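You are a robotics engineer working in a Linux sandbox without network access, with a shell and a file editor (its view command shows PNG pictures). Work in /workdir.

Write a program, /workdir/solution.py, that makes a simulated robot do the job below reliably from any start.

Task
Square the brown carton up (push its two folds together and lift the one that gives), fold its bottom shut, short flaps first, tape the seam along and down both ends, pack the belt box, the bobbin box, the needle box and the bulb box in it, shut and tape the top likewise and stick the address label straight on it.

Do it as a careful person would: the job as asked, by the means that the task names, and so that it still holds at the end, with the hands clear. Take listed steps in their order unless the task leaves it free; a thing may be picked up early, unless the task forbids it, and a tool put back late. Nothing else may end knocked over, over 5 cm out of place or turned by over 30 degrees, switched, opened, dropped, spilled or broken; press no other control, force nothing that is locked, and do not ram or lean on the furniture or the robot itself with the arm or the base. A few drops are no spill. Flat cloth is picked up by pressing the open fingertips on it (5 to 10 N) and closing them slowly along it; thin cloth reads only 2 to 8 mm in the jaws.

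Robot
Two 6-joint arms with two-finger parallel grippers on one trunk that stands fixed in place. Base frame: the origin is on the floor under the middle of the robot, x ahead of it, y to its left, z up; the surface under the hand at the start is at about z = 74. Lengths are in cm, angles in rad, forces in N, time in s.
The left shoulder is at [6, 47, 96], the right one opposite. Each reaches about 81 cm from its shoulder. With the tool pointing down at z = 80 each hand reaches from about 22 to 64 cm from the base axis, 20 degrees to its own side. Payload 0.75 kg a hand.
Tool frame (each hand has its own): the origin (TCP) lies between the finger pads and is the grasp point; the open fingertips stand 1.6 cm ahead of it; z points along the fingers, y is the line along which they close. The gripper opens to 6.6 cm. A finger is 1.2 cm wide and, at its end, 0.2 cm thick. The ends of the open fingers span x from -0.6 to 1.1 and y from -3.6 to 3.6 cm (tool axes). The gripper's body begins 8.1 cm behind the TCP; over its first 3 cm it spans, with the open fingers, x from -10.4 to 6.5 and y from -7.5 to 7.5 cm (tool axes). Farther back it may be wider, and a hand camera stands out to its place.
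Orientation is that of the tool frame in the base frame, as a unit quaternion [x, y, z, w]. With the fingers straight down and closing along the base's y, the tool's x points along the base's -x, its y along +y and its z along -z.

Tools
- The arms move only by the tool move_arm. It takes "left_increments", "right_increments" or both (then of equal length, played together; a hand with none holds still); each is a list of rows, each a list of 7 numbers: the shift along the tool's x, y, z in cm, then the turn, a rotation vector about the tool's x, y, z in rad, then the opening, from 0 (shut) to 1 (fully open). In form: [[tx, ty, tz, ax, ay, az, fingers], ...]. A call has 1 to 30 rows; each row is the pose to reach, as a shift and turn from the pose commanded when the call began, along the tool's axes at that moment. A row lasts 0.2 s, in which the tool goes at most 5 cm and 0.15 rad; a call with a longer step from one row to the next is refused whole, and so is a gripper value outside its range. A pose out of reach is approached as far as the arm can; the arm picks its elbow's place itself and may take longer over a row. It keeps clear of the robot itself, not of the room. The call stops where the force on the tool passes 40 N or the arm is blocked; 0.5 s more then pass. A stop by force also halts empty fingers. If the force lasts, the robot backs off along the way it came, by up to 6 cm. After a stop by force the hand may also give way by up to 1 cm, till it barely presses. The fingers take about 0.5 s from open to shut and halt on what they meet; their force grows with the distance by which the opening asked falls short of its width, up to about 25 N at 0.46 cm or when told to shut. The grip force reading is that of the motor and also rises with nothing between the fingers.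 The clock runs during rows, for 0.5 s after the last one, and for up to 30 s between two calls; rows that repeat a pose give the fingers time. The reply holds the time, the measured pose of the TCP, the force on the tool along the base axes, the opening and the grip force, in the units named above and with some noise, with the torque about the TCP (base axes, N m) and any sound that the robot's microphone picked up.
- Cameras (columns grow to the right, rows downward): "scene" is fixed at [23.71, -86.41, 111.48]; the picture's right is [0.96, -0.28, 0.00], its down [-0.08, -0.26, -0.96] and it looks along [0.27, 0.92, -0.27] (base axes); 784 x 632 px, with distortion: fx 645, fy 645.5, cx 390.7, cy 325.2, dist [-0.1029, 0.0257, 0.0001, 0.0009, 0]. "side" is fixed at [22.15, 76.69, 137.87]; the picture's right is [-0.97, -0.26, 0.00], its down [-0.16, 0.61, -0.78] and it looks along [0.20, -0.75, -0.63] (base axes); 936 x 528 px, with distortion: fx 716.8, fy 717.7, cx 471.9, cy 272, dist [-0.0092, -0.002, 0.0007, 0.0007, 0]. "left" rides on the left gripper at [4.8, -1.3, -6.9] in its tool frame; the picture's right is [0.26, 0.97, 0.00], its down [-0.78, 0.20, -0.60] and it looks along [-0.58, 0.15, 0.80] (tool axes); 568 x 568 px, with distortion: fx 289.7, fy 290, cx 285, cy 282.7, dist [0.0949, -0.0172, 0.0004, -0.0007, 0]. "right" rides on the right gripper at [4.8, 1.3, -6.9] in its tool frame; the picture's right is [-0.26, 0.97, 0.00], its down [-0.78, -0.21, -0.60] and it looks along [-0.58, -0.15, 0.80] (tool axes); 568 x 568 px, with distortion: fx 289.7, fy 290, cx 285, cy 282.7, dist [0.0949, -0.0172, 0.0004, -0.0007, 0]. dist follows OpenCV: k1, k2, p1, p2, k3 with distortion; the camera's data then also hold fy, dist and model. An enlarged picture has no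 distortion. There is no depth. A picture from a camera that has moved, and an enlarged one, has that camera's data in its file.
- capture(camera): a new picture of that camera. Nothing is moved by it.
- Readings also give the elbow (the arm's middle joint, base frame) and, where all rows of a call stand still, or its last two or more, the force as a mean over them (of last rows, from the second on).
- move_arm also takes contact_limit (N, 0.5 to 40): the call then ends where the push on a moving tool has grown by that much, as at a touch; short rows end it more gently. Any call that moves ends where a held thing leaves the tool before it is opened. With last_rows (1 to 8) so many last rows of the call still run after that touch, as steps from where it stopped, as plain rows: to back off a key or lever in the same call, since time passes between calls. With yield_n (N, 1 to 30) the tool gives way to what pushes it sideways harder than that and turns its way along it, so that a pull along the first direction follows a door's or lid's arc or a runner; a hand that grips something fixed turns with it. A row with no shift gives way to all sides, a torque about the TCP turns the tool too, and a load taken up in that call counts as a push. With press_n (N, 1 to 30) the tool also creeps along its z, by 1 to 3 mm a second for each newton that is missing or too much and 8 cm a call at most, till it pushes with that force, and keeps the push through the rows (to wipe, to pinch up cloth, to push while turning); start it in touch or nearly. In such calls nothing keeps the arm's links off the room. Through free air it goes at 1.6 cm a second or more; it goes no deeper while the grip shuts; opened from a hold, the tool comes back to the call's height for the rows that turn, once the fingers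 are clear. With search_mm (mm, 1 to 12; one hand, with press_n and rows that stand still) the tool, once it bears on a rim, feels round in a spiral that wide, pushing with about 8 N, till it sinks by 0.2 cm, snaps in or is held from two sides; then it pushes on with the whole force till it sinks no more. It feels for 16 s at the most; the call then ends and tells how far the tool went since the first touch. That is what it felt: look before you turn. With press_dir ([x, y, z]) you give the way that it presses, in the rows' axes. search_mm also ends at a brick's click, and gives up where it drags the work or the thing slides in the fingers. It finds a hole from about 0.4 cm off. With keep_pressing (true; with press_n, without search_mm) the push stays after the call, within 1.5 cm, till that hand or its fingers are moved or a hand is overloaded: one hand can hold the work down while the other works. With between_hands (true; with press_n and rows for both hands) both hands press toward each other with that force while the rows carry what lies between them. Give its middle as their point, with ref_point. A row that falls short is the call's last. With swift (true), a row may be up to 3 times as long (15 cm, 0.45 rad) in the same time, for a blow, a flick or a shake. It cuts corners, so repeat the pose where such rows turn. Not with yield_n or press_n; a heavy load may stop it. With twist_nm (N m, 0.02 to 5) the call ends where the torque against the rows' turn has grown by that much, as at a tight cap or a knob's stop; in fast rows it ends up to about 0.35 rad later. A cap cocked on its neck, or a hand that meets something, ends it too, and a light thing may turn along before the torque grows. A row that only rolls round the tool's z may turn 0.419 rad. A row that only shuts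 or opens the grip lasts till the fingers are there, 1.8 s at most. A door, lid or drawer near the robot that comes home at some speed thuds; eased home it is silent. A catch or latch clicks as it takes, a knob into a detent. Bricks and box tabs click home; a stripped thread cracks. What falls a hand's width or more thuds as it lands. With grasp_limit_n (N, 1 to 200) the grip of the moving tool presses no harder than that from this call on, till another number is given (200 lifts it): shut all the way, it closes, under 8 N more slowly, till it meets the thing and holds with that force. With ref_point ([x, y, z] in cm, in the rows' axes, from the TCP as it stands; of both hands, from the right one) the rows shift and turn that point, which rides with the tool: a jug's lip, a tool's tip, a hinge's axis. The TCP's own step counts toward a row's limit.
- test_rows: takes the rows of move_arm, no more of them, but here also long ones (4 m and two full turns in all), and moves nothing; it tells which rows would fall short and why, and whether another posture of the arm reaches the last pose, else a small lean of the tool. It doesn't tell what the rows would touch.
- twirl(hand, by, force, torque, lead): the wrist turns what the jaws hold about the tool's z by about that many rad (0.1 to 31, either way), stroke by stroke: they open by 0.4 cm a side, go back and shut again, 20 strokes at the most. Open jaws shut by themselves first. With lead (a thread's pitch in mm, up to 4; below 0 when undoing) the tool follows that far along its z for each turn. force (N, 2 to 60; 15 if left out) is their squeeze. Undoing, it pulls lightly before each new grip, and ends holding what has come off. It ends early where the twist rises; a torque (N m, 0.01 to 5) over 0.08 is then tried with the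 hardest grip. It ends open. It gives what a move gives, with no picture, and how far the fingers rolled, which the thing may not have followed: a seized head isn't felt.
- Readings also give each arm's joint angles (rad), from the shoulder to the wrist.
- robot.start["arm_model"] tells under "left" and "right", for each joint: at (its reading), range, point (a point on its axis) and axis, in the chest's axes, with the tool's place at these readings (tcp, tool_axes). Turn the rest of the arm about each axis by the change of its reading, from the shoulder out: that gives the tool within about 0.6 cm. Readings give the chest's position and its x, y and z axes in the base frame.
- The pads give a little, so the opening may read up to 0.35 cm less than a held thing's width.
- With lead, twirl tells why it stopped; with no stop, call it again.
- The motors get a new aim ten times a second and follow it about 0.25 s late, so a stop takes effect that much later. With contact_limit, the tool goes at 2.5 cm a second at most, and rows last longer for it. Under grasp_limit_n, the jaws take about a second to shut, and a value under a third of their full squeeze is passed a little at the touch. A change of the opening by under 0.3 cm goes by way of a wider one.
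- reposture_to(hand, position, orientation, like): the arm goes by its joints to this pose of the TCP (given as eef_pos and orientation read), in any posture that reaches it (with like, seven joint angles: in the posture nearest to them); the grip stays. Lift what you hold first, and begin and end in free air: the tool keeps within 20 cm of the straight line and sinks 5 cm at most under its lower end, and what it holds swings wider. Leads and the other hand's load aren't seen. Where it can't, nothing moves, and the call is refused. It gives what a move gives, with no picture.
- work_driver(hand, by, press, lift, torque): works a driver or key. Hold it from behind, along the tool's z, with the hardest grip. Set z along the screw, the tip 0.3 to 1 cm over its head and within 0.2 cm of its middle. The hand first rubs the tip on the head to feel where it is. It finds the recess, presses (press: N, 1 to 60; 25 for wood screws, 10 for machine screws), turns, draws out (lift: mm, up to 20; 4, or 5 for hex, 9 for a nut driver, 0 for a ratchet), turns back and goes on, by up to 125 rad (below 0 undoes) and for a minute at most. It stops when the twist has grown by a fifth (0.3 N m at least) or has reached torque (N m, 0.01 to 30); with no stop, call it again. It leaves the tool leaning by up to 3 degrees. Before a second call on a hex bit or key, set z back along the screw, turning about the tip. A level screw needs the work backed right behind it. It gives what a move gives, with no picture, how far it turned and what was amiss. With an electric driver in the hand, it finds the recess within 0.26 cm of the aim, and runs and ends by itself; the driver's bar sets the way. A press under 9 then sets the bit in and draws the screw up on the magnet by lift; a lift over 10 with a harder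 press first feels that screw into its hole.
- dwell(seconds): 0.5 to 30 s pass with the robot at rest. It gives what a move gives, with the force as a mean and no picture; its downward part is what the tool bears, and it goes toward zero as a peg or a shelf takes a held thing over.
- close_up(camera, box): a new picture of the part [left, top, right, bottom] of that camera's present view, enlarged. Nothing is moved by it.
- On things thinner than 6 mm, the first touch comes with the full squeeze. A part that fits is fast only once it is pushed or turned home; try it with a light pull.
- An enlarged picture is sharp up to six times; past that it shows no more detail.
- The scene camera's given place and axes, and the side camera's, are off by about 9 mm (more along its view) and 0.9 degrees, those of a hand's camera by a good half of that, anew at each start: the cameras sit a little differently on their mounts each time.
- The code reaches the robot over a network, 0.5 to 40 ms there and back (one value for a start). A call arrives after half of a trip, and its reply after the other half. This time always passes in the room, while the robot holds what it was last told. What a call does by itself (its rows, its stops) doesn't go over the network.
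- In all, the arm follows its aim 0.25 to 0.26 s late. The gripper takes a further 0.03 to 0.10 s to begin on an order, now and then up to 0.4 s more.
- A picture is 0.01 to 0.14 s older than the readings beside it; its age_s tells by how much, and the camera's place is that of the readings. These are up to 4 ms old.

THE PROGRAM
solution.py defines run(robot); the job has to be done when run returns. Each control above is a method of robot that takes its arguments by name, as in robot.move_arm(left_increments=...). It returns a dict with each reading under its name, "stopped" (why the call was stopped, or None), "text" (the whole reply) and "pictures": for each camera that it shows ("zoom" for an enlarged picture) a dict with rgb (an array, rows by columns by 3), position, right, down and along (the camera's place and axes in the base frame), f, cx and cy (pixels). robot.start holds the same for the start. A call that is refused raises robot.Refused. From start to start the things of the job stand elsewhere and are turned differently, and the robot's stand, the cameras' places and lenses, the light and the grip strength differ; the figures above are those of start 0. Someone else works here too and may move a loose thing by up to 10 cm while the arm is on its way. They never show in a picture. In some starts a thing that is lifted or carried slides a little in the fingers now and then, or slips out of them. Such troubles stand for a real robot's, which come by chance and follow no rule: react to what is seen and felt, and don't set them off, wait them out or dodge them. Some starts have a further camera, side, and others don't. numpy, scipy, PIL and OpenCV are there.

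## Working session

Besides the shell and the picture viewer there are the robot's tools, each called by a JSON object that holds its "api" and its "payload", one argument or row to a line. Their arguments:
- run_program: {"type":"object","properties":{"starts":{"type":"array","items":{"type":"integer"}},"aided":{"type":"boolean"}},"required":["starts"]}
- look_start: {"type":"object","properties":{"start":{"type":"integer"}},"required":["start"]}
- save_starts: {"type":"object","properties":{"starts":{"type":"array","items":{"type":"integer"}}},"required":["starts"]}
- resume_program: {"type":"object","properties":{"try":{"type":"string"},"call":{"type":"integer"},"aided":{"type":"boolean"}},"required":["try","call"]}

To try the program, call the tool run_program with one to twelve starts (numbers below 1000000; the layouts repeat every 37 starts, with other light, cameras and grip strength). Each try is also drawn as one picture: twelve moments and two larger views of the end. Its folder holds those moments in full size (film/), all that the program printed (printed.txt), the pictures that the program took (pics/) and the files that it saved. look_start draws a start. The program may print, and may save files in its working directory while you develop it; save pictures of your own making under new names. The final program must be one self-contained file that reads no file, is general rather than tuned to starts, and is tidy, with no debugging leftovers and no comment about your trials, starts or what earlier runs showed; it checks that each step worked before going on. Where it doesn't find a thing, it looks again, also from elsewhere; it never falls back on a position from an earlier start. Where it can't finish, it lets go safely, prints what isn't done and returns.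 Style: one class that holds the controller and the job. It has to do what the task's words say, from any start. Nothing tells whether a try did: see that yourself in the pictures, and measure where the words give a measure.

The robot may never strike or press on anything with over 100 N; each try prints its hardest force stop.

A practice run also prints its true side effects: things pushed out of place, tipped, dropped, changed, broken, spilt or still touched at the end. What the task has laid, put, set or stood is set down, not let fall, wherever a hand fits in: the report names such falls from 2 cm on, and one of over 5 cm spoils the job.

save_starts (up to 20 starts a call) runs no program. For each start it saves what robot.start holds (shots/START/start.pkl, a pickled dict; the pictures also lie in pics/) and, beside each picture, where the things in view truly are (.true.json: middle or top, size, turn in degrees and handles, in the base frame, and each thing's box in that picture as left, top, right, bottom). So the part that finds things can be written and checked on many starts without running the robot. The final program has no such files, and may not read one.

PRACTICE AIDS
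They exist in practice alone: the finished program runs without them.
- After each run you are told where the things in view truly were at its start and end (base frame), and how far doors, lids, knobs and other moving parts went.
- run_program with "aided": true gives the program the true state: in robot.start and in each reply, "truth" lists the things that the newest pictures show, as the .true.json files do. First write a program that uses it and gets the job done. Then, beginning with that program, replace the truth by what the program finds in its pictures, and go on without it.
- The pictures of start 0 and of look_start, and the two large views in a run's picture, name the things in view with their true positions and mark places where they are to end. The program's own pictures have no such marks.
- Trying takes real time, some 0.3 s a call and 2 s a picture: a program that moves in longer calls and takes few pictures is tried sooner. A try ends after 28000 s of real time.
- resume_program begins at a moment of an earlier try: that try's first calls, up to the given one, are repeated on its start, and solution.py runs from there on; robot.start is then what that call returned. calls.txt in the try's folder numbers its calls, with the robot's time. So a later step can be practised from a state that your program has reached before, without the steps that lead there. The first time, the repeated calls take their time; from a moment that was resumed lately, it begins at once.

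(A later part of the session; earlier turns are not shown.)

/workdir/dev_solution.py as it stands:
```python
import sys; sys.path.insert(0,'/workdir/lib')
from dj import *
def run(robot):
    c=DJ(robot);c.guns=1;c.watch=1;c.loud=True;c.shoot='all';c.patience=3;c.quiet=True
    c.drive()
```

{"api": "resume_program", "payload": {
  "try": "100_start20",
  "call": 272,
  "aided": true
}}

```text
start 20: the program ran to its end; ended at 630 s after 137 calls; force stops 0; side effects: pk carton back bottom is still touched; pk carton front bottom is still touched; pk gun is still touched; picture: runs/108_start20/film.png
truly, at the start (base frame, cm): brown carton middle [44.4, -8.4, 74.2], turned -105.0 degrees; belt box middle [53.8, 17.8, 75.9], turned -86.0 degrees; brown carton inside top [40.1, -7.3, 81.8], turned -105.0 degrees; bobbin box middle [45.3, 17.0, 75.8], turned -91.0 degrees; needle box middle [35.2, 21.3, 75.6], turned 0.0 degrees; bulb box middle [35.5, 12.8, 76.1], turned 5.0 degrees; address label middle [67.5, -35.7, 81.5], turned -91.0 degrees; brown carton back bottom flap middle [32.0, -20.6, 75.1], turned to 0.0 degrees (shut 90.0, open 0.0); brown carton right bottom flap middle [31.5, -24.1, 74.4], turned to -0.0 degrees (shut 90.0, open 0.0); brown carton front bottom flap middle [35.8, -6.2, 74.2], turned to 0.0 degrees (shut 90.0, open 0.0); brown carton left bottom flap middle [37.1, -2.9, 74.8], turned to 0.0 degrees (shut 90.0, open 0.0); brown carton back wall middle [40.6, -22.9, 75.1], turned to 178.0 degrees (shut 90.0, open 0.0); order tray middle [43.8, 17.4, 74.6], turned -88.0 degrees; brown carton right wall middle [39.7, -26.3, 74.4], turned to 2.0 degrees (shut 90.0, open 0.0); brown carton left wall middle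 [45.3, -5.0, 74.8], turned to 2.0 degrees (shut 90.0, open 0.0); brown carton back top flap middle [49.2, -25.2, 75.1], turned to 0.0 degrees (shut 90.0, open 0.0)
truly, at the end (base frame, cm): brown carton middle [33.5, -16.5, 86.6], turned -36.0 degrees; belt box middle [53.8, 17.9, 75.9], turned -86.0 degrees; brown carton inside top [38.1, -10.3, 91.1], turned -36.0 degrees; bobbin box middle [45.3, 17.1, 75.8], turned -91.0 degrees; needle box middle [35.2, 21.4, 75.6], turned 0.0 degrees; bulb box middle [35.5, 12.9, 76.1], turned 5.0 degrees; address label middle [67.5, -35.7, 81.5], turned -91.0 degrees; brown carton left bottom flap middle [32.2, -6.1, 91.0], turned to 94.2 degrees (shut 90.0, open 0.0); brown carton front bottom flap middle [35.8, -13.4, 91.7], turned to 90.5 degrees (shut 90.0, open 0.0); brown carton back bottom flap middle [40.6, -7.4, 91.7], turned to 90.4 degrees (shut 90.0, open 0.0); brown carton left wall middle [29.2, -3.8, 86.6], turned to 88.9 degrees (shut 90.0, open 0.0); red tape gun middle [58.2, -24.3, 103.0], turned 144.0 degrees; brown carton back wall middle [42.9, -4.3, 86.6], turned to 91.1 degrees (shut 90.0, open 0.0); brown carton right bottom flap middle [44.2, -14.7, 91.1], turned to 92.6 degrees (shut 90.0, open 0.0); brown carton left top flap middle [29.2, -3.8, 78.1], turned to 0.0 degrees (shut 90.0, open 0.0); brown carton right wall middle [47.2, -17.0, 86.6], turned to 88.9 degrees (shut 90.0, open 0.0)
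truly, parts that move: brown carton back bottom flap turns from 90 (shut) to 0 (open) degrees: 0 at the start, 0 to 90.4 on the way, 90.4 at the end; brown carton right bottom flap turns from 90 (shut) to 0 (open) degrees: -0 at the start, -0 to 92.6 on the way, 92.6 at the end; brown carton front bottom flap turns from 90 (shut) to 0 (open) degrees: 0 at the start, 0 to 90.5 on the way, 90.5 at the end; brown carton left bottom flap turns from 90 (shut) to 0 (open) degrees: 0 at the start, 0 to 94.2 on the way, 94.2 at the end; brown carton back wall turns from 90 (shut) to 0 (open) degrees: 178 at the start, 91.1 to 178 on the way, 91.1 at the end; brown carton right wall turns from 90 (shut) to 0 (open) degrees: 2 at the start, 2 to 88.9 on the way, 88.9 at the end; brown carton left wall turns from 90 (shut) to 0 (open) degrees: 2 at the start, 2 to 88.9 on the way, 88.9 at the end; brown carton back top flap turns from 90 (shut) to 0 (open) degrees: 0 at the start, 0 to 0 on the way, 0 at the end
resume /workdir/runs/100_start20/s272.pkl 0.08
real 301s
```

```bash
cd /workdir && grep -v "heard:" runs/108_start20/log.txt | cut -c1-165
```

```text
   gun [ 0.3 -0.  -0.6  0.4  0.3 -0.2] [[109, 125], [15, 18]]
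 G end      #280 est [-10.9  -0.2  -0.5] true [-12.9  -0.5  -1.5] axis [5. 1.] b -22/-16 K [0.1 0.2] 0 g 2.3 rot [-0.  1.  6.] cmd [-9.4 -0.8 -0.1]
>>> -20 4.5 6 4 []
 G end      #287 est [-11.2  -0.6  -0.1] true [-13.   -1.5  -1.2] axis [ 0. -3.] b -22/-17 K [0.1 0.2] 0 g 2.3 rot [-0.  3.  5.] cmd [-9.4 -0.7 -0.1]
>>> -20 4.5 0 4 []
 G mid      #294 est [-10.7  -0.5  -2.4] true [-13.   -1.2  -3.9] axis [ 0. -2.] b -22/-16 K [0.1 0.2] 0 g 2.35 rot [-0.  2.  6.] cmd [-8.4 -0.8 -1.7]
   gun [ 1.  -0.  -0.1  1.4 -0.7 -1.8] [[75, 141], [16, 18]]
 G end      #297 est [-10.7  -0.5  -0.1] true [-12.9  -1.2  -1.6] axis [ 0. -2.] b -22/-16 K [0.1 0.2] 0 g 2.35 rot [0. 2. 6.] cmd [-8.4 -0.8  0.1]
>>> -20 6 0 4 ['rip']
 G over its place #302 est [-43.8  31.8 -10.8] true [-43.9  31.1 -11.8] axis [-41.  38.] b 43/41 K [0.1 0.2] 0 g 2.18 rot [-0.  2.  1.] cmd [-43.9  31.7 -10.9]
 G laid     #304 est [-37.7  32.4 -28.6] true [-43.   31.  -15.3] axis [-3. 57.] b 44/87 K [0.1 0.2] 0 g 2.18 rot [ -0. -42.  -0.] cmd [-37.1  33.5 -29.4]
   MOVED red tape gun #255..307 by [0.9 0.1 0. ] tilt 0
   gaps [2.18]
 G gun up   #316 est [-37.7  34.3  -9.5] true [-37.8  33.7  -9.5] axis [-42.  38.] b 42/40 K [0.1 0.2] 0 g 2.18 rot [-0.  2.  1.] cmd [-38.   33.1  -9. ]
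   gun [ 0.6 -0.  -0.4 -0.3 -2.5 -0.6] [[108, 125], [16, 19]]
 G end      #324 est [-10.6  -0.4  -0. ] true [-12.9  -0.3  -1.2] axis [6. 2.] b -22/-15 K [0.1 0.2] 0 g 2.32 rot [1. 0. 7.] cmd [-8.3 -0.9  0.1]
>>> -20 6 6 4 ['rip']
 G end      #330 est [-10.7  -0.7  -0.2] true [-13.   -0.9  -1.6] axis [6. 1.] b -22/-16 K [0.1 0.2] 0 g 2.32 rot [1. 1. 6.] cmd [-8.3 -0.9  0.1]
>>> -20 6 6 10 ['snap', 'rip']
 G mid      #335 est [-9.9 -0.4 -2.5] true [-12.9  -0.2  -4.3] axis [8. 3.] b -24/-15 K [0.1 0.2] 0 g 2.49 rot [1. 1. 8.] cmd [-6.9 -1.  -1.5]
   gun [ 1.3 -0.   0.1 -0.2 -1.2 -3.3] [[183, 263], [17, 18]]
 G end      #338 est [-9.9 -0.4 -0.2] true [-12.7  -0.2  -1.9] axis [7. 3.] b -23/-15 K [0.1 0.2] 0 g 2.49 rot [1. 1. 8.] cmd [-6.9 -1.   0.3]
>>> -20 8 8 4 ['snap', 'rip']
 G over its place #343 est [-44.   31.8 -11. ] true [-44.7  30.7 -11.3] axis [-41.  38.] b 40/40 K [0.1 0.2] 0 g 2.18 rot [ 0. -1.  2.] cmd [-44.1  31.7 -10.9]
 G laid     #345 est [-37.1  32.8 -29.5] true [-43.1  31.1 -15.2] axis [-2. 57.] b 41/88 K [0.1 0.2] 0 g 2.21 rot [  1. -45.   0.] cmd [-36.5  33.7 -30.2]
   gaps [2.18]
 G gun up   #357 est [-37.6  34.   -9.7] true [-37.8  33.3  -9.6] axis [-42.  38.] b 42/40 K [0.1 0.2] 0 g 2.18 rot [-0.  2.  1.] cmd [-38.   33.3  -9. ]
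   gun [ 0.5 -0.  -0.4  0.1 -2.  -0.6] [[114, 132], [16, 19]]
 G end      #363 est [-10.8  -0.2  -0.2] true [-12.9  -0.5  -0.9] axis [ 6. -0.] b -12/-6 K [0.1 0.2] 0 g 2.27 rot [0. 1. 5.] cmd [-9.1 -0.8 -0.4]
>>> -10 4.5 6 4 []
 G end      #368 est [-10.5  -0.4   0.1] true [-12.7  -0.4  -0.8] axis [ 6. -0.] b -12/-6 K [0.1 0.2] 0 g 2.32 rot [0. 1. 6.] cmd [-8.  -1.  -0.2]
>>> -10 6 6 4 ['rip']
 G end      #372 est [-10.6  -0.2   0.1] true [-13.   -0.2  -1. ] axis [ 0. -0.] b -12/-6 K [0.1 0.2] 0 g 2.32 rot [ 0. -0.  6.] cmd [-8.  -0.9 -0.2]
>>> -10 6 0 4 ['snap', 'rip']
 G over its place #377 est [-44.   31.6 -11. ] true [-44.7  30.7 -11.2] axis [-41.  38.] b 41/41 K [0.1 0.2] 0 g 2.18 rot [-0. -0.  1.] cmd [-44.   31.6 -10.9]
 G laid     #379 est [-37.1  32.6 -29.4] true [-42.9  31.  -15.2] axis [-2. 57.] b 42/88 K [0.1 0.2] 0 g 2.18 rot [  1. -45.  -0.] cmd [-36.5  33.6 -30.1]
   gaps [2.18]
 G gun up   #391 est [-37.7  34.1  -9.6] true [-37.9  33.5  -9.5] axis [-41.  38.] b 42/41 K [0.1 0.2] 0 g 2.18 rot [-1.  1.  1.] cmd [-37.9  33.1  -9. ]
   gun [ 0.4 -0.  -0.4 -0.3 -1.8 -0.6] [[109, 127], [15, 18]]
 G end      #399 est [-11.2  -0.3  -0.5] true [-12.9  -0.5  -2. ] axis [5. 2.] b -36/-30 K [0.1 0.2] 0 g 2.3 rot [0. 1. 6.] cmd [-9.8 -0.6 -0. ]
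>>> -35 4.5 6 4 []
 G end      #404 est [-11.1  -0.3  -0.9] true [-13.1  -1.   -2.8] axis [6. 1.] b -37/-30 K [0.2 0.2] 0 g 2.35 rot [-1.  3.  7.] cmd [-9.  -0.7  0.2]
>>> -35 6 6 4 ['rip']
 G end      #408 est [-10.4  -0.2  -0.4] true [-12.9  -0.5  -2.8] axis [3. 1.] b -37/-29 K [0.2 0.2] 0 g 2.52 rot [-2.  2.  8.] cmd [-7.8 -0.8  0.6]
>>> -35 8 6 4 ['snap', 'rip']
== 11 tape the bottom #409
real 301s
```

```bash
cd /workdir; wc -l lib/*.py build.py dev_solution.py
```

```text
    43 lib/base.py
   447 lib/core.py
    90 lib/ctl.py
   105 lib/dev.py
   166 lib/dj.py
    18 lib/dj_v1.py
  1098 lib/job.py
    30 lib/job0.py
   175 lib/job_v1.py
   266 lib/job_v2.py
   850 lib/job_v3.py
   972 lib/job_v4.py
   993 lib/job_v5.py
  1056 lib/job_v6.py
  1106 lib/job_v7.py
   409 lib/see.py
    26 lib/vis.py
    52 build.py
     5 dev_solution.py
  7907 total
```

```bash
cd /workdir; sed -n 1,420p lib/job.py
```

```text
from see import *
from collections import Counter
from functools import partial

LEDGE, FOLD = -HINGE[LONG] - FLAP, 11.7
UPSIDE_DOWN, UPRIGHT, CLASP = 86.6, 79.3, 82.95
BENT, ROOF, SPREAD = 133, 54, -35
# where each box lies along the carton, and on what height
SLOTS = {"belt box": (-3.0, 74.7), "bobbin box": (3.1, 74.7), "needle box": (0, 77.5), "bulb box": (0, 79.9)}
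SHORT_STEPS = (0, 15, 30, 45, 60, 75, 90, 105, 120, 135, 145, 155)
TOP, END = 5.3, 11.35
ROLLER, ROLLER_RADIUS = np.array([13.7, -3.2, 0.1]), 1.2
WALL = END + ROLLER_RADIUS
GUN_SPHERES = np.array([(-13.5, 0, 0, 2), (-10, 0, 0, 2), (3.4, 2.65, 0, 6), (13.7, -3.2, 1.5, 1.7), (13.7, -3.2, -1.5, 1.7), (10.5, -1.2, 0, 3)])
GUN_GRIP = tip([-6.2, 0, -2.3], axes(-Z + X * 0.05, -Y))
GUN_WIDTH, GUN_SAG, GUN_NOSE = 2.3, 49, np.array([15, -3.2, -2.9])
GUN_HELD = inv(tip([-5.7, 0, -1.7], axes(-Z * np.cos(rad(GUN_SAG)) + X * np.sin(rad(GUN_SAG)), -Y)))
# the gun rolled and swung a little, so that neither its weight nor a push on the roller buckles it in the jaws
BRACED = turn_about(turn_about(np.eye(4), np.array([-5.5, 0, -1.35]), Y * rad(2)), ROLLER, -X * rad(13))
BITE, LABEL_SPOT = 1.6, frame((0, 3.3), 180, TOP)
TAPE_WAY = [(-15, 2.5, -10), (-15, -5, -20), (-12.5, 0.5, -20), (-10, 1.2, 0), (0, 1.2, 14), (11.8, 1.2, 45), (13.7, -0.4, 57), (12.5, -6, 57),
            (14.5, -6.5, 30), (18, -5, 22), (19, 1, 15)]


def nearby(centre, *steps):
    """Places on a grid round a centre, the nearest first; an angle of 3 degrees counts like 1 cm."""
    moves = np.stack(np.meshgrid(*steps), -1).reshape(-1, 3)
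    return [frame(p[:2], p[2]) for p in centre + moves[np.argsort(np.linalg.norm(moves / [1, 1, 3], axis=1), kind="stable")]]


def at_fold(h, skew, tilt, roll=1, gap=0.0, drop=0.5):
    """The fingers' flank against the lying carton's left or right fold."""
    s, f = OWN[h], rad(skew)
    point = np.array([0, s * (FOLD + gap), TABLE + 0.2]) + (h == RIGHT) * np.array([0, -15 * np.cos(f), 15 * np.sin(f) - drop])
    return tip(point, axes(-Z - Y * s * np.tan(rad(tilt)), X * s * roll))


def lower_tip(T):
    return np.array([0, -3.4 * np.sign(T[2, 1]), TIP])


def under_fold(skew, tilt, along, roll, gap=0.0):
    """The lower one of the open fingers under the lying carton's right fold."""
    f = rad(skew)
    return tip([along, -10.8 - 15 * np.cos(f) - gap, TABLE + 15 * np.sin(f)], axes(-Z + Y * np.tan(rad(tilt)), Y * roll), -3.4 * roll)


def on_ledge(pitch, turn, roll, back=0.0, height=BOARD):
    """The lower one of the open fingers at the strip of the lower layer that sticks out at the flat carton's near edge."""
    R = rot(-Z * rad(turn)) @ axes(X * np.cos(rad(pitch)) - Z * np.sin(rad(pitch)), Z * roll)
    return tip([LEDGE - back - 0.6 * np.sin(rad(turn)), -1.5, TABLE + height], R, -3.4 * roll)


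def on_upper_flap(skew, across, azimuth, roll, pitch, depth):
    """The jaws on the near flap of the lying sleeve's upper wall, in the sleeve's frame."""
    return tip([across, 7.5 * np.sin(rad(skew)) + BOARD / 2, LEDGE + depth], axes([np.tan(rad(azimuth)), -np.tan(rad(pitch)), 1], Y * roll))


def flap(kind, sign, angle):
    """The frame in the middle of an upper flap's hinge: x along it, y out of the outer face, z toward the free edge."""
    n, f = np.eye(3)[kind] * sign, rad(angle)
    return pose(n * HALF[kind] + Z * HINGE[kind], axes(Z * np.cos(f) - n * np.sin(f), n * np.cos(f) + Z * np.sin(f)))


def on_short_flap(h, angle, slant, gap=0.3):
    s = OWN[h]
    inward = np.interp(angle, [0, 90, 150], [20, 25, 0] if h == LEFT else [5, 8, 0])
    slant, across = np.interp(angle, [0, 150], [10, slant]), np.interp(angle, [90, 150], [0, (slant - 4) / 6])
    point = apply(flap(SHORT, s, angle), [0, gap, np.interp(angle, [0, 90, 135], [6.3, 5, 4])])
    return tip(point + Y * s * across, axes(-Z - X * s * np.tan(rad(inward)) + Y * s * np.tan(rad(slant)), -X * s))


def on_long_flap(h, K, angle, gap=0.3):
    point = apply(K @ flap(LONG, -OWN[h], angle), [0, gap, np.interp(angle, [0, 90], [6.3, 5])])
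    return tip(point, lean(-90, np.interp(angle, [0, 90], [30, 38])) if h == LEFT else lean(90, 40))


def beside_seam(K, height=0.0, along=3):
    return K @ tip([along, -6.3, TOP + height], lean(104, 38))


def astride(K, height, pitch, turn):
    """The open left fingers on both sides of the seam, pointing along it to its far end."""
    return K @ tip([4.5, 0, TOP + height], lean(180 + turn, pitch))


def on_wall(h, T, turned, slant, gap=0.0):
    """The fingertips at the middle of a long wall while the carton turns over; the left ones turn with it."""
    point = np.array([0, -OWN[h] * (8.2 + gap), 0])
    if h == LEFT:
        pitch = rad(36) * np.cos(rad(turned))
        return T @ tip(point, rot(Y * rad(slant)) @ axes(Y * np.cos(pitch) - Z * np.sin(pitch), X))
    facing = np.degrees(np.arctan2(-T[1, 1], -T[0, 1]))
    return tip(apply(T, point), lean(90 + (facing - 90) * (0.25 + slant / 60), 35))


def gun_at(along, height, angle):
    """The gun in the carton's frame, its roller at a point over the seam; the angle leans its handle forward."""
    x, y = rot(Y * rad(angle)) @ -Z, rot(Y * rad(angle)) @ -X
    R = np.c_[x, y, np.cross(x, y)]
    return pose([along, 0, TOP + height] - R @ ROLLER, R)


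def label_at(along, height, pitch):
    """The label with its pinched point at a place, that end sloping down toward the free one."""
    return pose([along, 0, height], rot(Y * rad(pitch))) @ pose(X * (LABEL[0] / 2 - BITE))


def hanging_label(sag):
    """The pinched third of the label and the rest, which hangs from it."""
    length, width = LABEL
    return {"label end": block([-length / 3, 0, 0], [length / 3, width, 0.02]),
            **placed(pose(-X * length / 6, rot(Y * rad(sag))), {"label": block([length / 3, 0, 0], [length * 2 / 3, width, 0.02])})}


def gun_spheres(held):
    return np.c_[apply(held, GUN_SPHERES[:, :3]), GUN_SPHERES[:, 3]]


class Job(Eyes):
    def __init__(self, robot):
        super().__init__(robot)
        self.done, self.level, self.feet, self.upper = 0, UPSIDE_DOWN, 0, (0, 0)
        self.gun_home, self.gun_out, self.bound_for, self.way_back = None, False, None, {}

    # ---- the order of the work

    def steps(self):
        """What there is to do, how it is done, and how many steps to go back where it fails."""
        def shut(side):
            return [(f"move the carton to shut its {side}", self.to_work, 0), (f"fold the short {side} flaps", self.fold_short_flaps, 1),
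                    (f"fold the long {side} flaps", self.fold_long_flaps, 1), ("take the tape gun", self.take_gun, 0),
                    (f"hold the {side} shut", self.hold_flaps, 1), (f"tape the {side}", self.tape, 2),
                    ("put the tape gun back", self.return_gun, 0), (f"check the {side}'s tape", self.check_tape, 4)]

        def pack(name):
            return [(f"pack the {name}", partial(self.pack_box, name), 0), (f"see the {name} in the carton", partial(self.check_box, name), 1)]

        return [("find the things", self.survey, 0), ("ease the carton's creases", self.loosen, 0), ("push its folds together", self.squeeze, 1),
                ("stand it up", self.stand_up, 0), ("square it", self.square_up, 0), *shut("bottom"),
                ("turn the carton over", self.turn_over, 0), ("spread its flaps", self.spread_flaps, 0),
                *[step for name in BOXES for step in pack(name)], *shut("top"),
                ("take the address label", self.take_label, 0), ("lay it on the carton", self.lay_label, 1), ("press it on", self.press_label, 0)]

    def work(self):
        steps, failures = self.steps(), Counter()
        while self.done < len(steps):
            what, step, back = steps[self.done]
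            try:
                step()
                self.done += 1
                self.save(what)
            except (Stuck, ValueError, self.robot.Refused) as trouble:
                print(f"Could not {what}: {trouble}.")
                self.trouble(what)
                failures[self.done] += 1
                self.let_go()
                if failures[self.done] > 3:
                    print("Not done:", "; ".join(what for what, _, _ in steps[self.done:]) + ".")
                    return
                self.done -= back
        print("The carton is packed, taped and labelled.")

    def let_go(self):
        """Puts down what the hands hold and takes them out of the way."""
        actions = [self.set_back, *[partial(self.withdraw, h) for h in (RIGHT, LEFT)], self.return_gun, *[partial(self.park, h) for h in HANDS]]
        for action in actions:
            with suppress(Stuck, self.robot.Refused):
                action()

    def set_back(self):
        """Takes a held thing back along the way by which it was lifted, and lets go of it there."""
        ways, self.way_back = self.way_back, {}
        if ways and all(self.grips(h, self.held_width) for h in ways):
            h = next(iter(ways))
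            i = int(np.argmin([span(self.at(h), T, 5, 0.5) for T in ways[h]]))
            if len(ways) == 1:
                self.travel(h, ways[h][i], margin=1, ignore=self.held_name)
            self.move(**{h: way[i::-1] for h, way in ways.items()}, speed=5, hold=1)

    def withdraw(self, h):
        """Backs a hand out of whatever it touches; unless it has the tape gun, it opens a little first."""
        if not (h == RIGHT and self.has_gun()):
            self.move(grip={h: min(self.gap(h) / FULL_GAP + 0.15, 1)}, hold=2)
            self.load[h] = np.zeros((0, 4))
        T = self.goal(h)
        ways = [[T, shift(T, Z * up - T[:3, 2] * back), shift(T, Z * (up + rise) - T[:3, 2] * back)]
                for rise in (11, 7, 3) for up, back in ((1, 4), (3, 1), (1, 1))]
        self.move(**{h: self.best(ways, lambda way: self.rate(h, way[1:], ("carton",)), enough=0.5)[0]}, speed=5)

    def grips(self, h, width):
        return max(width - 0.6, width / 4) < self.gap(h) < max(width + 0.4, 1.7)

    def lift(self, name, width, **ways):
        """Checks that the shut jaws hold a thing that wide, and notes the way by which it can be set back."""
        self.say("gaps", [self.gap(h) for h in ways])
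        if not all(self.grips(h, width) for h in ways):
            raise Stuck(f"the jaws missed the {name}")
        self.way_back, self.held_name, self.held_width = ways, name, width

    def release(self, **openings):
        self.move(grip=openings, hold=2)
        self.way_back = {}
        for h in openings:
            self.load[h] = np.zeros((0, 4))

    # ---- choosing places and ways

    def room_for(self, solids):
        """How far the carton, given as blocks, stays from the other things and from toppling over the table's edge."""
        others = [solid for name, solid in self.solids.items() if not name.startswith(("carton", "table"))]
        points = np.concatenate([apply(T, np.array(grid((-1, -0.5, 0, 0.5, 1), (0,), (-1, 1)))[:, :3] * half) for T, half in solids.values()])
        return min(block_distances(points, others).min(), block_distances(corners(dict(enumerate(others))), solids.values()).min(),
                   points[:, 0].mean() - self.edge - 4.5)

    def around(self, T, solids):
        """The known solids with the carton elsewhere."""
        return {**{name: solid for name, solid in self.solids.items() if not name.startswith("carton")}, **placed(T, solids)}

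    def pick_way(self, h, T, ways, enough=1.5, **options):
        """The roomiest of some ways that are given in the frame T, and its room."""
        return self.best(ways, lambda way: self.rate(h, T @ np.array(way), **options), enough=enough)

    def line_up(self, T, choose, find, openings):
        """Brings hands to the start of their ways at a thing and looks again, till the thing is where it was expected."""
        def approach():
            for h, way in ways.items():
                if self.opening[h] != openings[h] or span(self.goal(h), T @ way[0], 2, 0.12) > 1:
                    self.travel(h, T @ way[0], opening=openings[h], margin=1.5)
            self.settle(*ways)

        for attempt in range(4):
            ways = {h: way for h in openings for way, room in [choose(h, T)] if room > -1.5}
            if len(ways) < len(openings):
                raise Stuck("the hands have no room to work")
            approach()
            expected, T = T, find()
            if span(expected, T, 1.5, 0.1) < 1:
                approach()
                return T, ways
        raise Stuck("a thing does not stay in its place")

    def glances(self, *hands):
        return [self.look("scene")] + [self.look(h) for h in hands if self.gap(h) > 3.5]

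    # ---- squaring up

    def find_lying(self, skew=None, hands=HANDS, leeway=(12, 12, 20, 8, 0.01)):
        guess = np.r_[self.places["carton"][:3], self.places["carton"][3] if skew is None else skew, 0]
        x = self.find("carton", RIGHT, lying_carton, "brown", guess, leeway, self.glances(*hands))
        self.note("carton", frame(x[:2], x[2]), lying_carton(*x[3:]))
        return frame(x[:2], x[2])

    def expect_carton(self, T, *shape):
        self.places["carton"] = np.r_[T[:2, 3], heading(T), shape]

    def fold_way(self, h, L):
        """Down to the table beside a fold."""
        ways = [[shift(at_fold(h, FLAT, tilt, roll, 1), Z * z) for z in (4, 0)]
                for roll in (-OWN[h], OWN[h]) for tilt in ((17, 10) if h == LEFT else (25, 21, 17, 13))]
        return self.pick_way(h, L, ways, 1.1, ignore=("arm", "carton", "table"), opening=0.7)

    def drag_way(self, h, L, goal):
        """Down onto the flat carton near a fold, and along with it to a goal."""
        steps = [(inv(L) @ blend(L, goal, share), z) for share, z in ((0, 4), (0, 0.6), (0.1, 0.6), (0.5, 0.6), (1, 0.6))]
        ways = [[T @ shift(at_fold(h, FLAT, tilt, roll, -4), [along, 0, z]) for T, z in steps]
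                for tilt in (8, 16, 24) for along in (0, -5) for roll in (-OWN[h], OWN[h])]
        return self.pick_way(h, L, ways, ignore=("arm", "carton", "table"), opening=0.7)

    def ledge_way(self, L):
        ways = [[on_ledge(pitch, turn, roll, *at) for at in ((2, 3.5), (2, 0), (-0.5, BOARD))]
                for turn in (0, 20, 40) for pitch in (38, 44) for roll in (1, -1)]
        return self.pick_way(LEFT, L, ways, 0.9, ignore=("arm", "carton"), touch=("table",), opening=1)

    def hook_way(self, L):
        ways = [[shift(under_fold(0, tilt, along, roll, 1.4), Z * z) for z in (4, 0)]
                + [under_fold(skew, tilt + skew, along, roll) for skew in (0, 7, 14, 20)]
                for tilt in (32, 27, 22) for along in (0, -3, 3) for roll in (1, -1)]
        return self.pick_way(RIGHT, L, ways, 0.6, ignore=("arm", "carton", "table"), opening=1)

    def push(self, h, T, force, point=(0, 0, TIP)):
        return self.loaded(h, T, np.asarray(force, float), point)

    def between_folds(self, h, L, way, force, skew=FLAT, extra=-3 * Z):
        """The pose at which a hand, that came by this way, presses on its fold of the lying carton."""
        R = way[0][:3, :3]
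        roll = np.sign(R[0, 1]) * OWN[h]
        tilt = np.interp(skew, [25, 70], [np.degrees(np.arccos(-R[2, 2])), 26 if h == RIGHT or roll < 0 else 38])
        T = L @ at_fold(h, skew, tilt, roll, 0, np.interp(skew, [20, 70], [0.5, 1.7]))
        return self.push(h, shift(T, Z * np.interp(skew, [50, 62], [0, 1.2 * (h == LEFT)])), -OWN[h] * force * L[:3, 1] + extra)

    def tips_apart(self):
        return np.linalg.norm(self.tip_at(LEFT) - self.tip_at(RIGHT))

    def make_room(self):
        """Presses on the flat carton and slides it to where the hands have room to open it."""
        shapes = [lying_carton(skew) for skew in (FLAT, 16, 30)]
        ratings = (*[lambda L, shape=shape: self.room_for(placed(L, shape)) - 0.3 for shape in shapes],
                   *[lambda L, h=h: self.fold_way(h, L)[1] - 0.2 for h in HANDS], lambda L: self.ledge_way(L)[1], lambda L: self.hook_way(L)[1] + 0.3)
        x = self.places["carton"]
        L = frame(x[:2], x[2])
        goal, room = self.best(nearby(x[:3], np.arange(-4, 11), np.arange(-7, 6), np.arange(-20, 17, 4)), *ratings, enough=0.9)
        self.say("place", x[:3], goal[:2, 3], heading(goal), room)
        for attempt in range(4):
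            if self.best([L], *ratings)[1] > room - 0.6:
                break
            L, ways = self.line_up(L, lambda h, L: self.drag_way(h, L, goal), self.find_lying, {LEFT: 0.7, RIGHT: 0.7})
            ways = {h: L @ np.array(self.drag_way(h, L, goal)[0]) for h in HANDS}
            self.move(**{h: [way[0], self.push(h, way[1], -5 * Z)] for h, way in ways.items()}, speed=5, hold=1)
            self.mark("pressed")
            self.move(**{h: [self.push(h, T, np.clip((way[-1] - way[1])[:3, 3], -1.5, 1.5) - 5 * Z) for T in way[2:]] for h, way in ways.items()}, speed=4, hold=1)
            self.mark("slid")
            self.move(**{h: [shift(self.at(h), Z * z) for z in (0.5, 4)] for h in HANDS})
            self.expect_carton(goal, FLAT)
            L = self.find_lying()
            self.say("dragged to", self.places["carton"])
        return L

    def touch_table(self, h, above, table, point=(0, 0, TIP)):
        """Sets a fingertip down on the table, and tells by how much that is higher than at the given pose."""
        self.move(**{h: [above, self.push(h, table, -4 * Z, point)]}, speed=4, hold=1)
        return apply(self.at(h), point)[2] - apply(table, point)[2]

    def skim(self, h, level, direction, *distances):
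        """Leads a fingertip along just over the table; one that leans would jam if it slid on it."""
        self.move(**{h: level}, speed=3)
        self.creep(h, *(shift(level, direction * d) for d in distances))

    def pin_ledge(self, L, way):
        """Slides the left fingertip onto the ledge and presses it down; tells whether it is there."""
        above, table, ledge = L @ np.array(way)
        blade, ahead = lower_tip(table), L[:3, 0]
        floor = TABLE + self.touch_table(LEFT, above, table, blade)
        self.skim(LEFT, shift(table, Z * (floor - TABLE + 0.65)), ahead, 0.6, 1.2, 1.8, 3.0)
        self.mark("edge")
        self.move(left=self.push(LEFT, shift(self.at(LEFT), -Z * 0.3), ahead * 1.5 - Z * 11, blade), speed=3, hold=1)
        self.mark("pin")
        self.say("floor", floor, "pin", apply(self.at(LEFT), blade)[2] - floor)
        return apply(self.at(LEFT), blade)[2] - floor < 0.6

    def loosen(self):
        """Eases the creases: a left fingertip holds the lower layer down while the right fold is lifted."""
        for attempt in range(4):
            L, ways = self.line_up(self.make_room(), lambda h, L: self.ledge_way(L) if h == LEFT else self.hook_way(L),
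                                   self.find_lying, {LEFT: 1.0, RIGHT: 1.0})
            hook, pinned = L @ np.array(ways[RIGHT]), self.pin_ledge(L, ways[LEFT])
            if pinned:
                rise = Z * (self.touch_table(RIGHT, *hook[:2], lower_tip(hook[1])) + 0.3)
                self.skim(RIGHT, shift(hook[1], rise), L[:3, 1], 0.4, 0.9, 1.4)
                self.mark("hooked")
                arc = zip([shift(hook[2], rise), *hook[3:]], (-0.5, 1, 1, 1))
                self.move(right=[self.push(RIGHT, T, L[:3, 1] * 5 + Z * up, lower_tip(T)) for T, up in arc], speed=4, hold=1)
                self.mark("lift")
                self.call("dwell", seconds=10)
                self.move(right=[*hook[-2:0:-1], hook[0]], speed=6)
            self.move(left=[shift(self.at(LEFT), Z * 0.4), shift(self.at(LEFT), Z * 0.6 - L[:3, 0] * 1.5), L @ ways[LEFT][0]], speed=4)
            self.find_lying(FLAT + 1)
            if pinned:
                return
        raise Stuck("the carton's creases could not be eased")

    def squeeze(self):
        """Pushes the two folds together and lifts the right one."""
        def go(*steps):
            self.move(**{h: [self.between_folds(h, L, ways[h], force, skew, Z * np.interp(skew, [FLAT, 12, 45, 54], lifts))
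                             for skew, force in steps] for h, lifts in ((LEFT, (-7, -7, -4, 0)), (RIGHT, (-1, 2, 2, 0)))}, speed=4, hold=1)

        def insist(condition, trouble):
            self.say("tips apart", self.tips_apart())
            if not condition:
                self.move(**{h: [shift(self.at(h), L[:3, 1] * OWN[h] * 0.5 + Z * z) for z in (0.3, 4)] for h in HANDS}, speed=5)
                self.find_lying(leeway=(8, 8, 20, 12, 0.01))
                raise Stuck(trouble)

        x = self.places["carton"]
        L, ways = self.line_up(frame(x[:2], x[2]), self.fold_way, self.find_lying, {LEFT: 0.7, RIGHT: 0.7})
        rises = {h: self.touch_table(h, *L @ np.array(ways[h])) for h in HANDS}
        self.mark("on table")
        insist(max(rises.values()) < 0.9, "the fingers do not get down beside the folds")
        slack = apply(inv(L), self.tip_at(LEFT))[1] - FOLD
        self.skim(RIGHT, shift(L @ ways[RIGHT][1], Z * (rises[RIGHT] + 0.3)), L[:3, 1], *np.linspace(0.4, 1.2 + slack, 3))
        self.mark("skimmed")
        L = L @ pose([0, slack, rises[LEFT] / 2])
        for force in (4, 12):
            go((FLAT, force))
            insist(self.tips_apart() > 37, "the fingers slip over the folds")
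        self.mark("clamp")
        go((12, 12), (22, 12), (32, 11), (45, 8))
        self.mark("45")
        insist(33 < self.tips_apart() < 36.3, "the carton did not open")
        go((54, 6), (62, 4), (70, 3), (82, 2))
        self.mark("80")
        self.call("dwell", seconds=20)
        self.move(right=[self.between_folds(RIGHT, L, ways[RIGHT], 0, skew, 0) for skew in (70, 55, 40)])
        self.move(left=[shift(self.at(LEFT), L[:3, 1] * 0.8 + Z * z) for z in (1, 5)], right=shift(self.goal(RIGHT), Z * 1.5 - L[:3, 1] * 3.5))
        self.find_lying(40, leeway=(6, 6, 15, 15, 0.01))
        self.mark("rest")
        if self.places["carton"][3] < 24:
            raise Stuck("the carton fell flat again")

    # ---- the standing carton

    def carton(self):
        return frame(self.places["carton"][:2], self.places["carton"][2], self.level)

    def expect_flaps(self, short, long):
        self.upper = short, long
        self.note("carton", self.carton(), standing_carton(90, self.upper, self.feet))

    def find_standing(self, K=None, skew=90, doubt=2, hands=HANDS):
        """Looks for the standing carton near a pose; doubt is how many degrees its skew may be off, and much doubt calls for a wider view."""
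        def shape(skew, *upper):
            return placed(pose(Z * self.level), standing_carton(skew, upper, self.feet))

        K = self.carton() if K is None else K
        if doubt > 5:
            self.note("carton", shift(K, -Z * self.level), shape(skew, *self.upper))
        views = [self.look_from(h, K[:3, 3], 36) for h in HANDS] + [self.look("scene")] if doubt > 5 else self.glances(*hands)
        x = self.find("carton", RIGHT, shape, "brown", np.r_[K[:2, 3], heading(K), skew, np.resize(self.upper, 4)],
                      (12, 12, 20, doubt, 8, 8, 8, 8), views)
```

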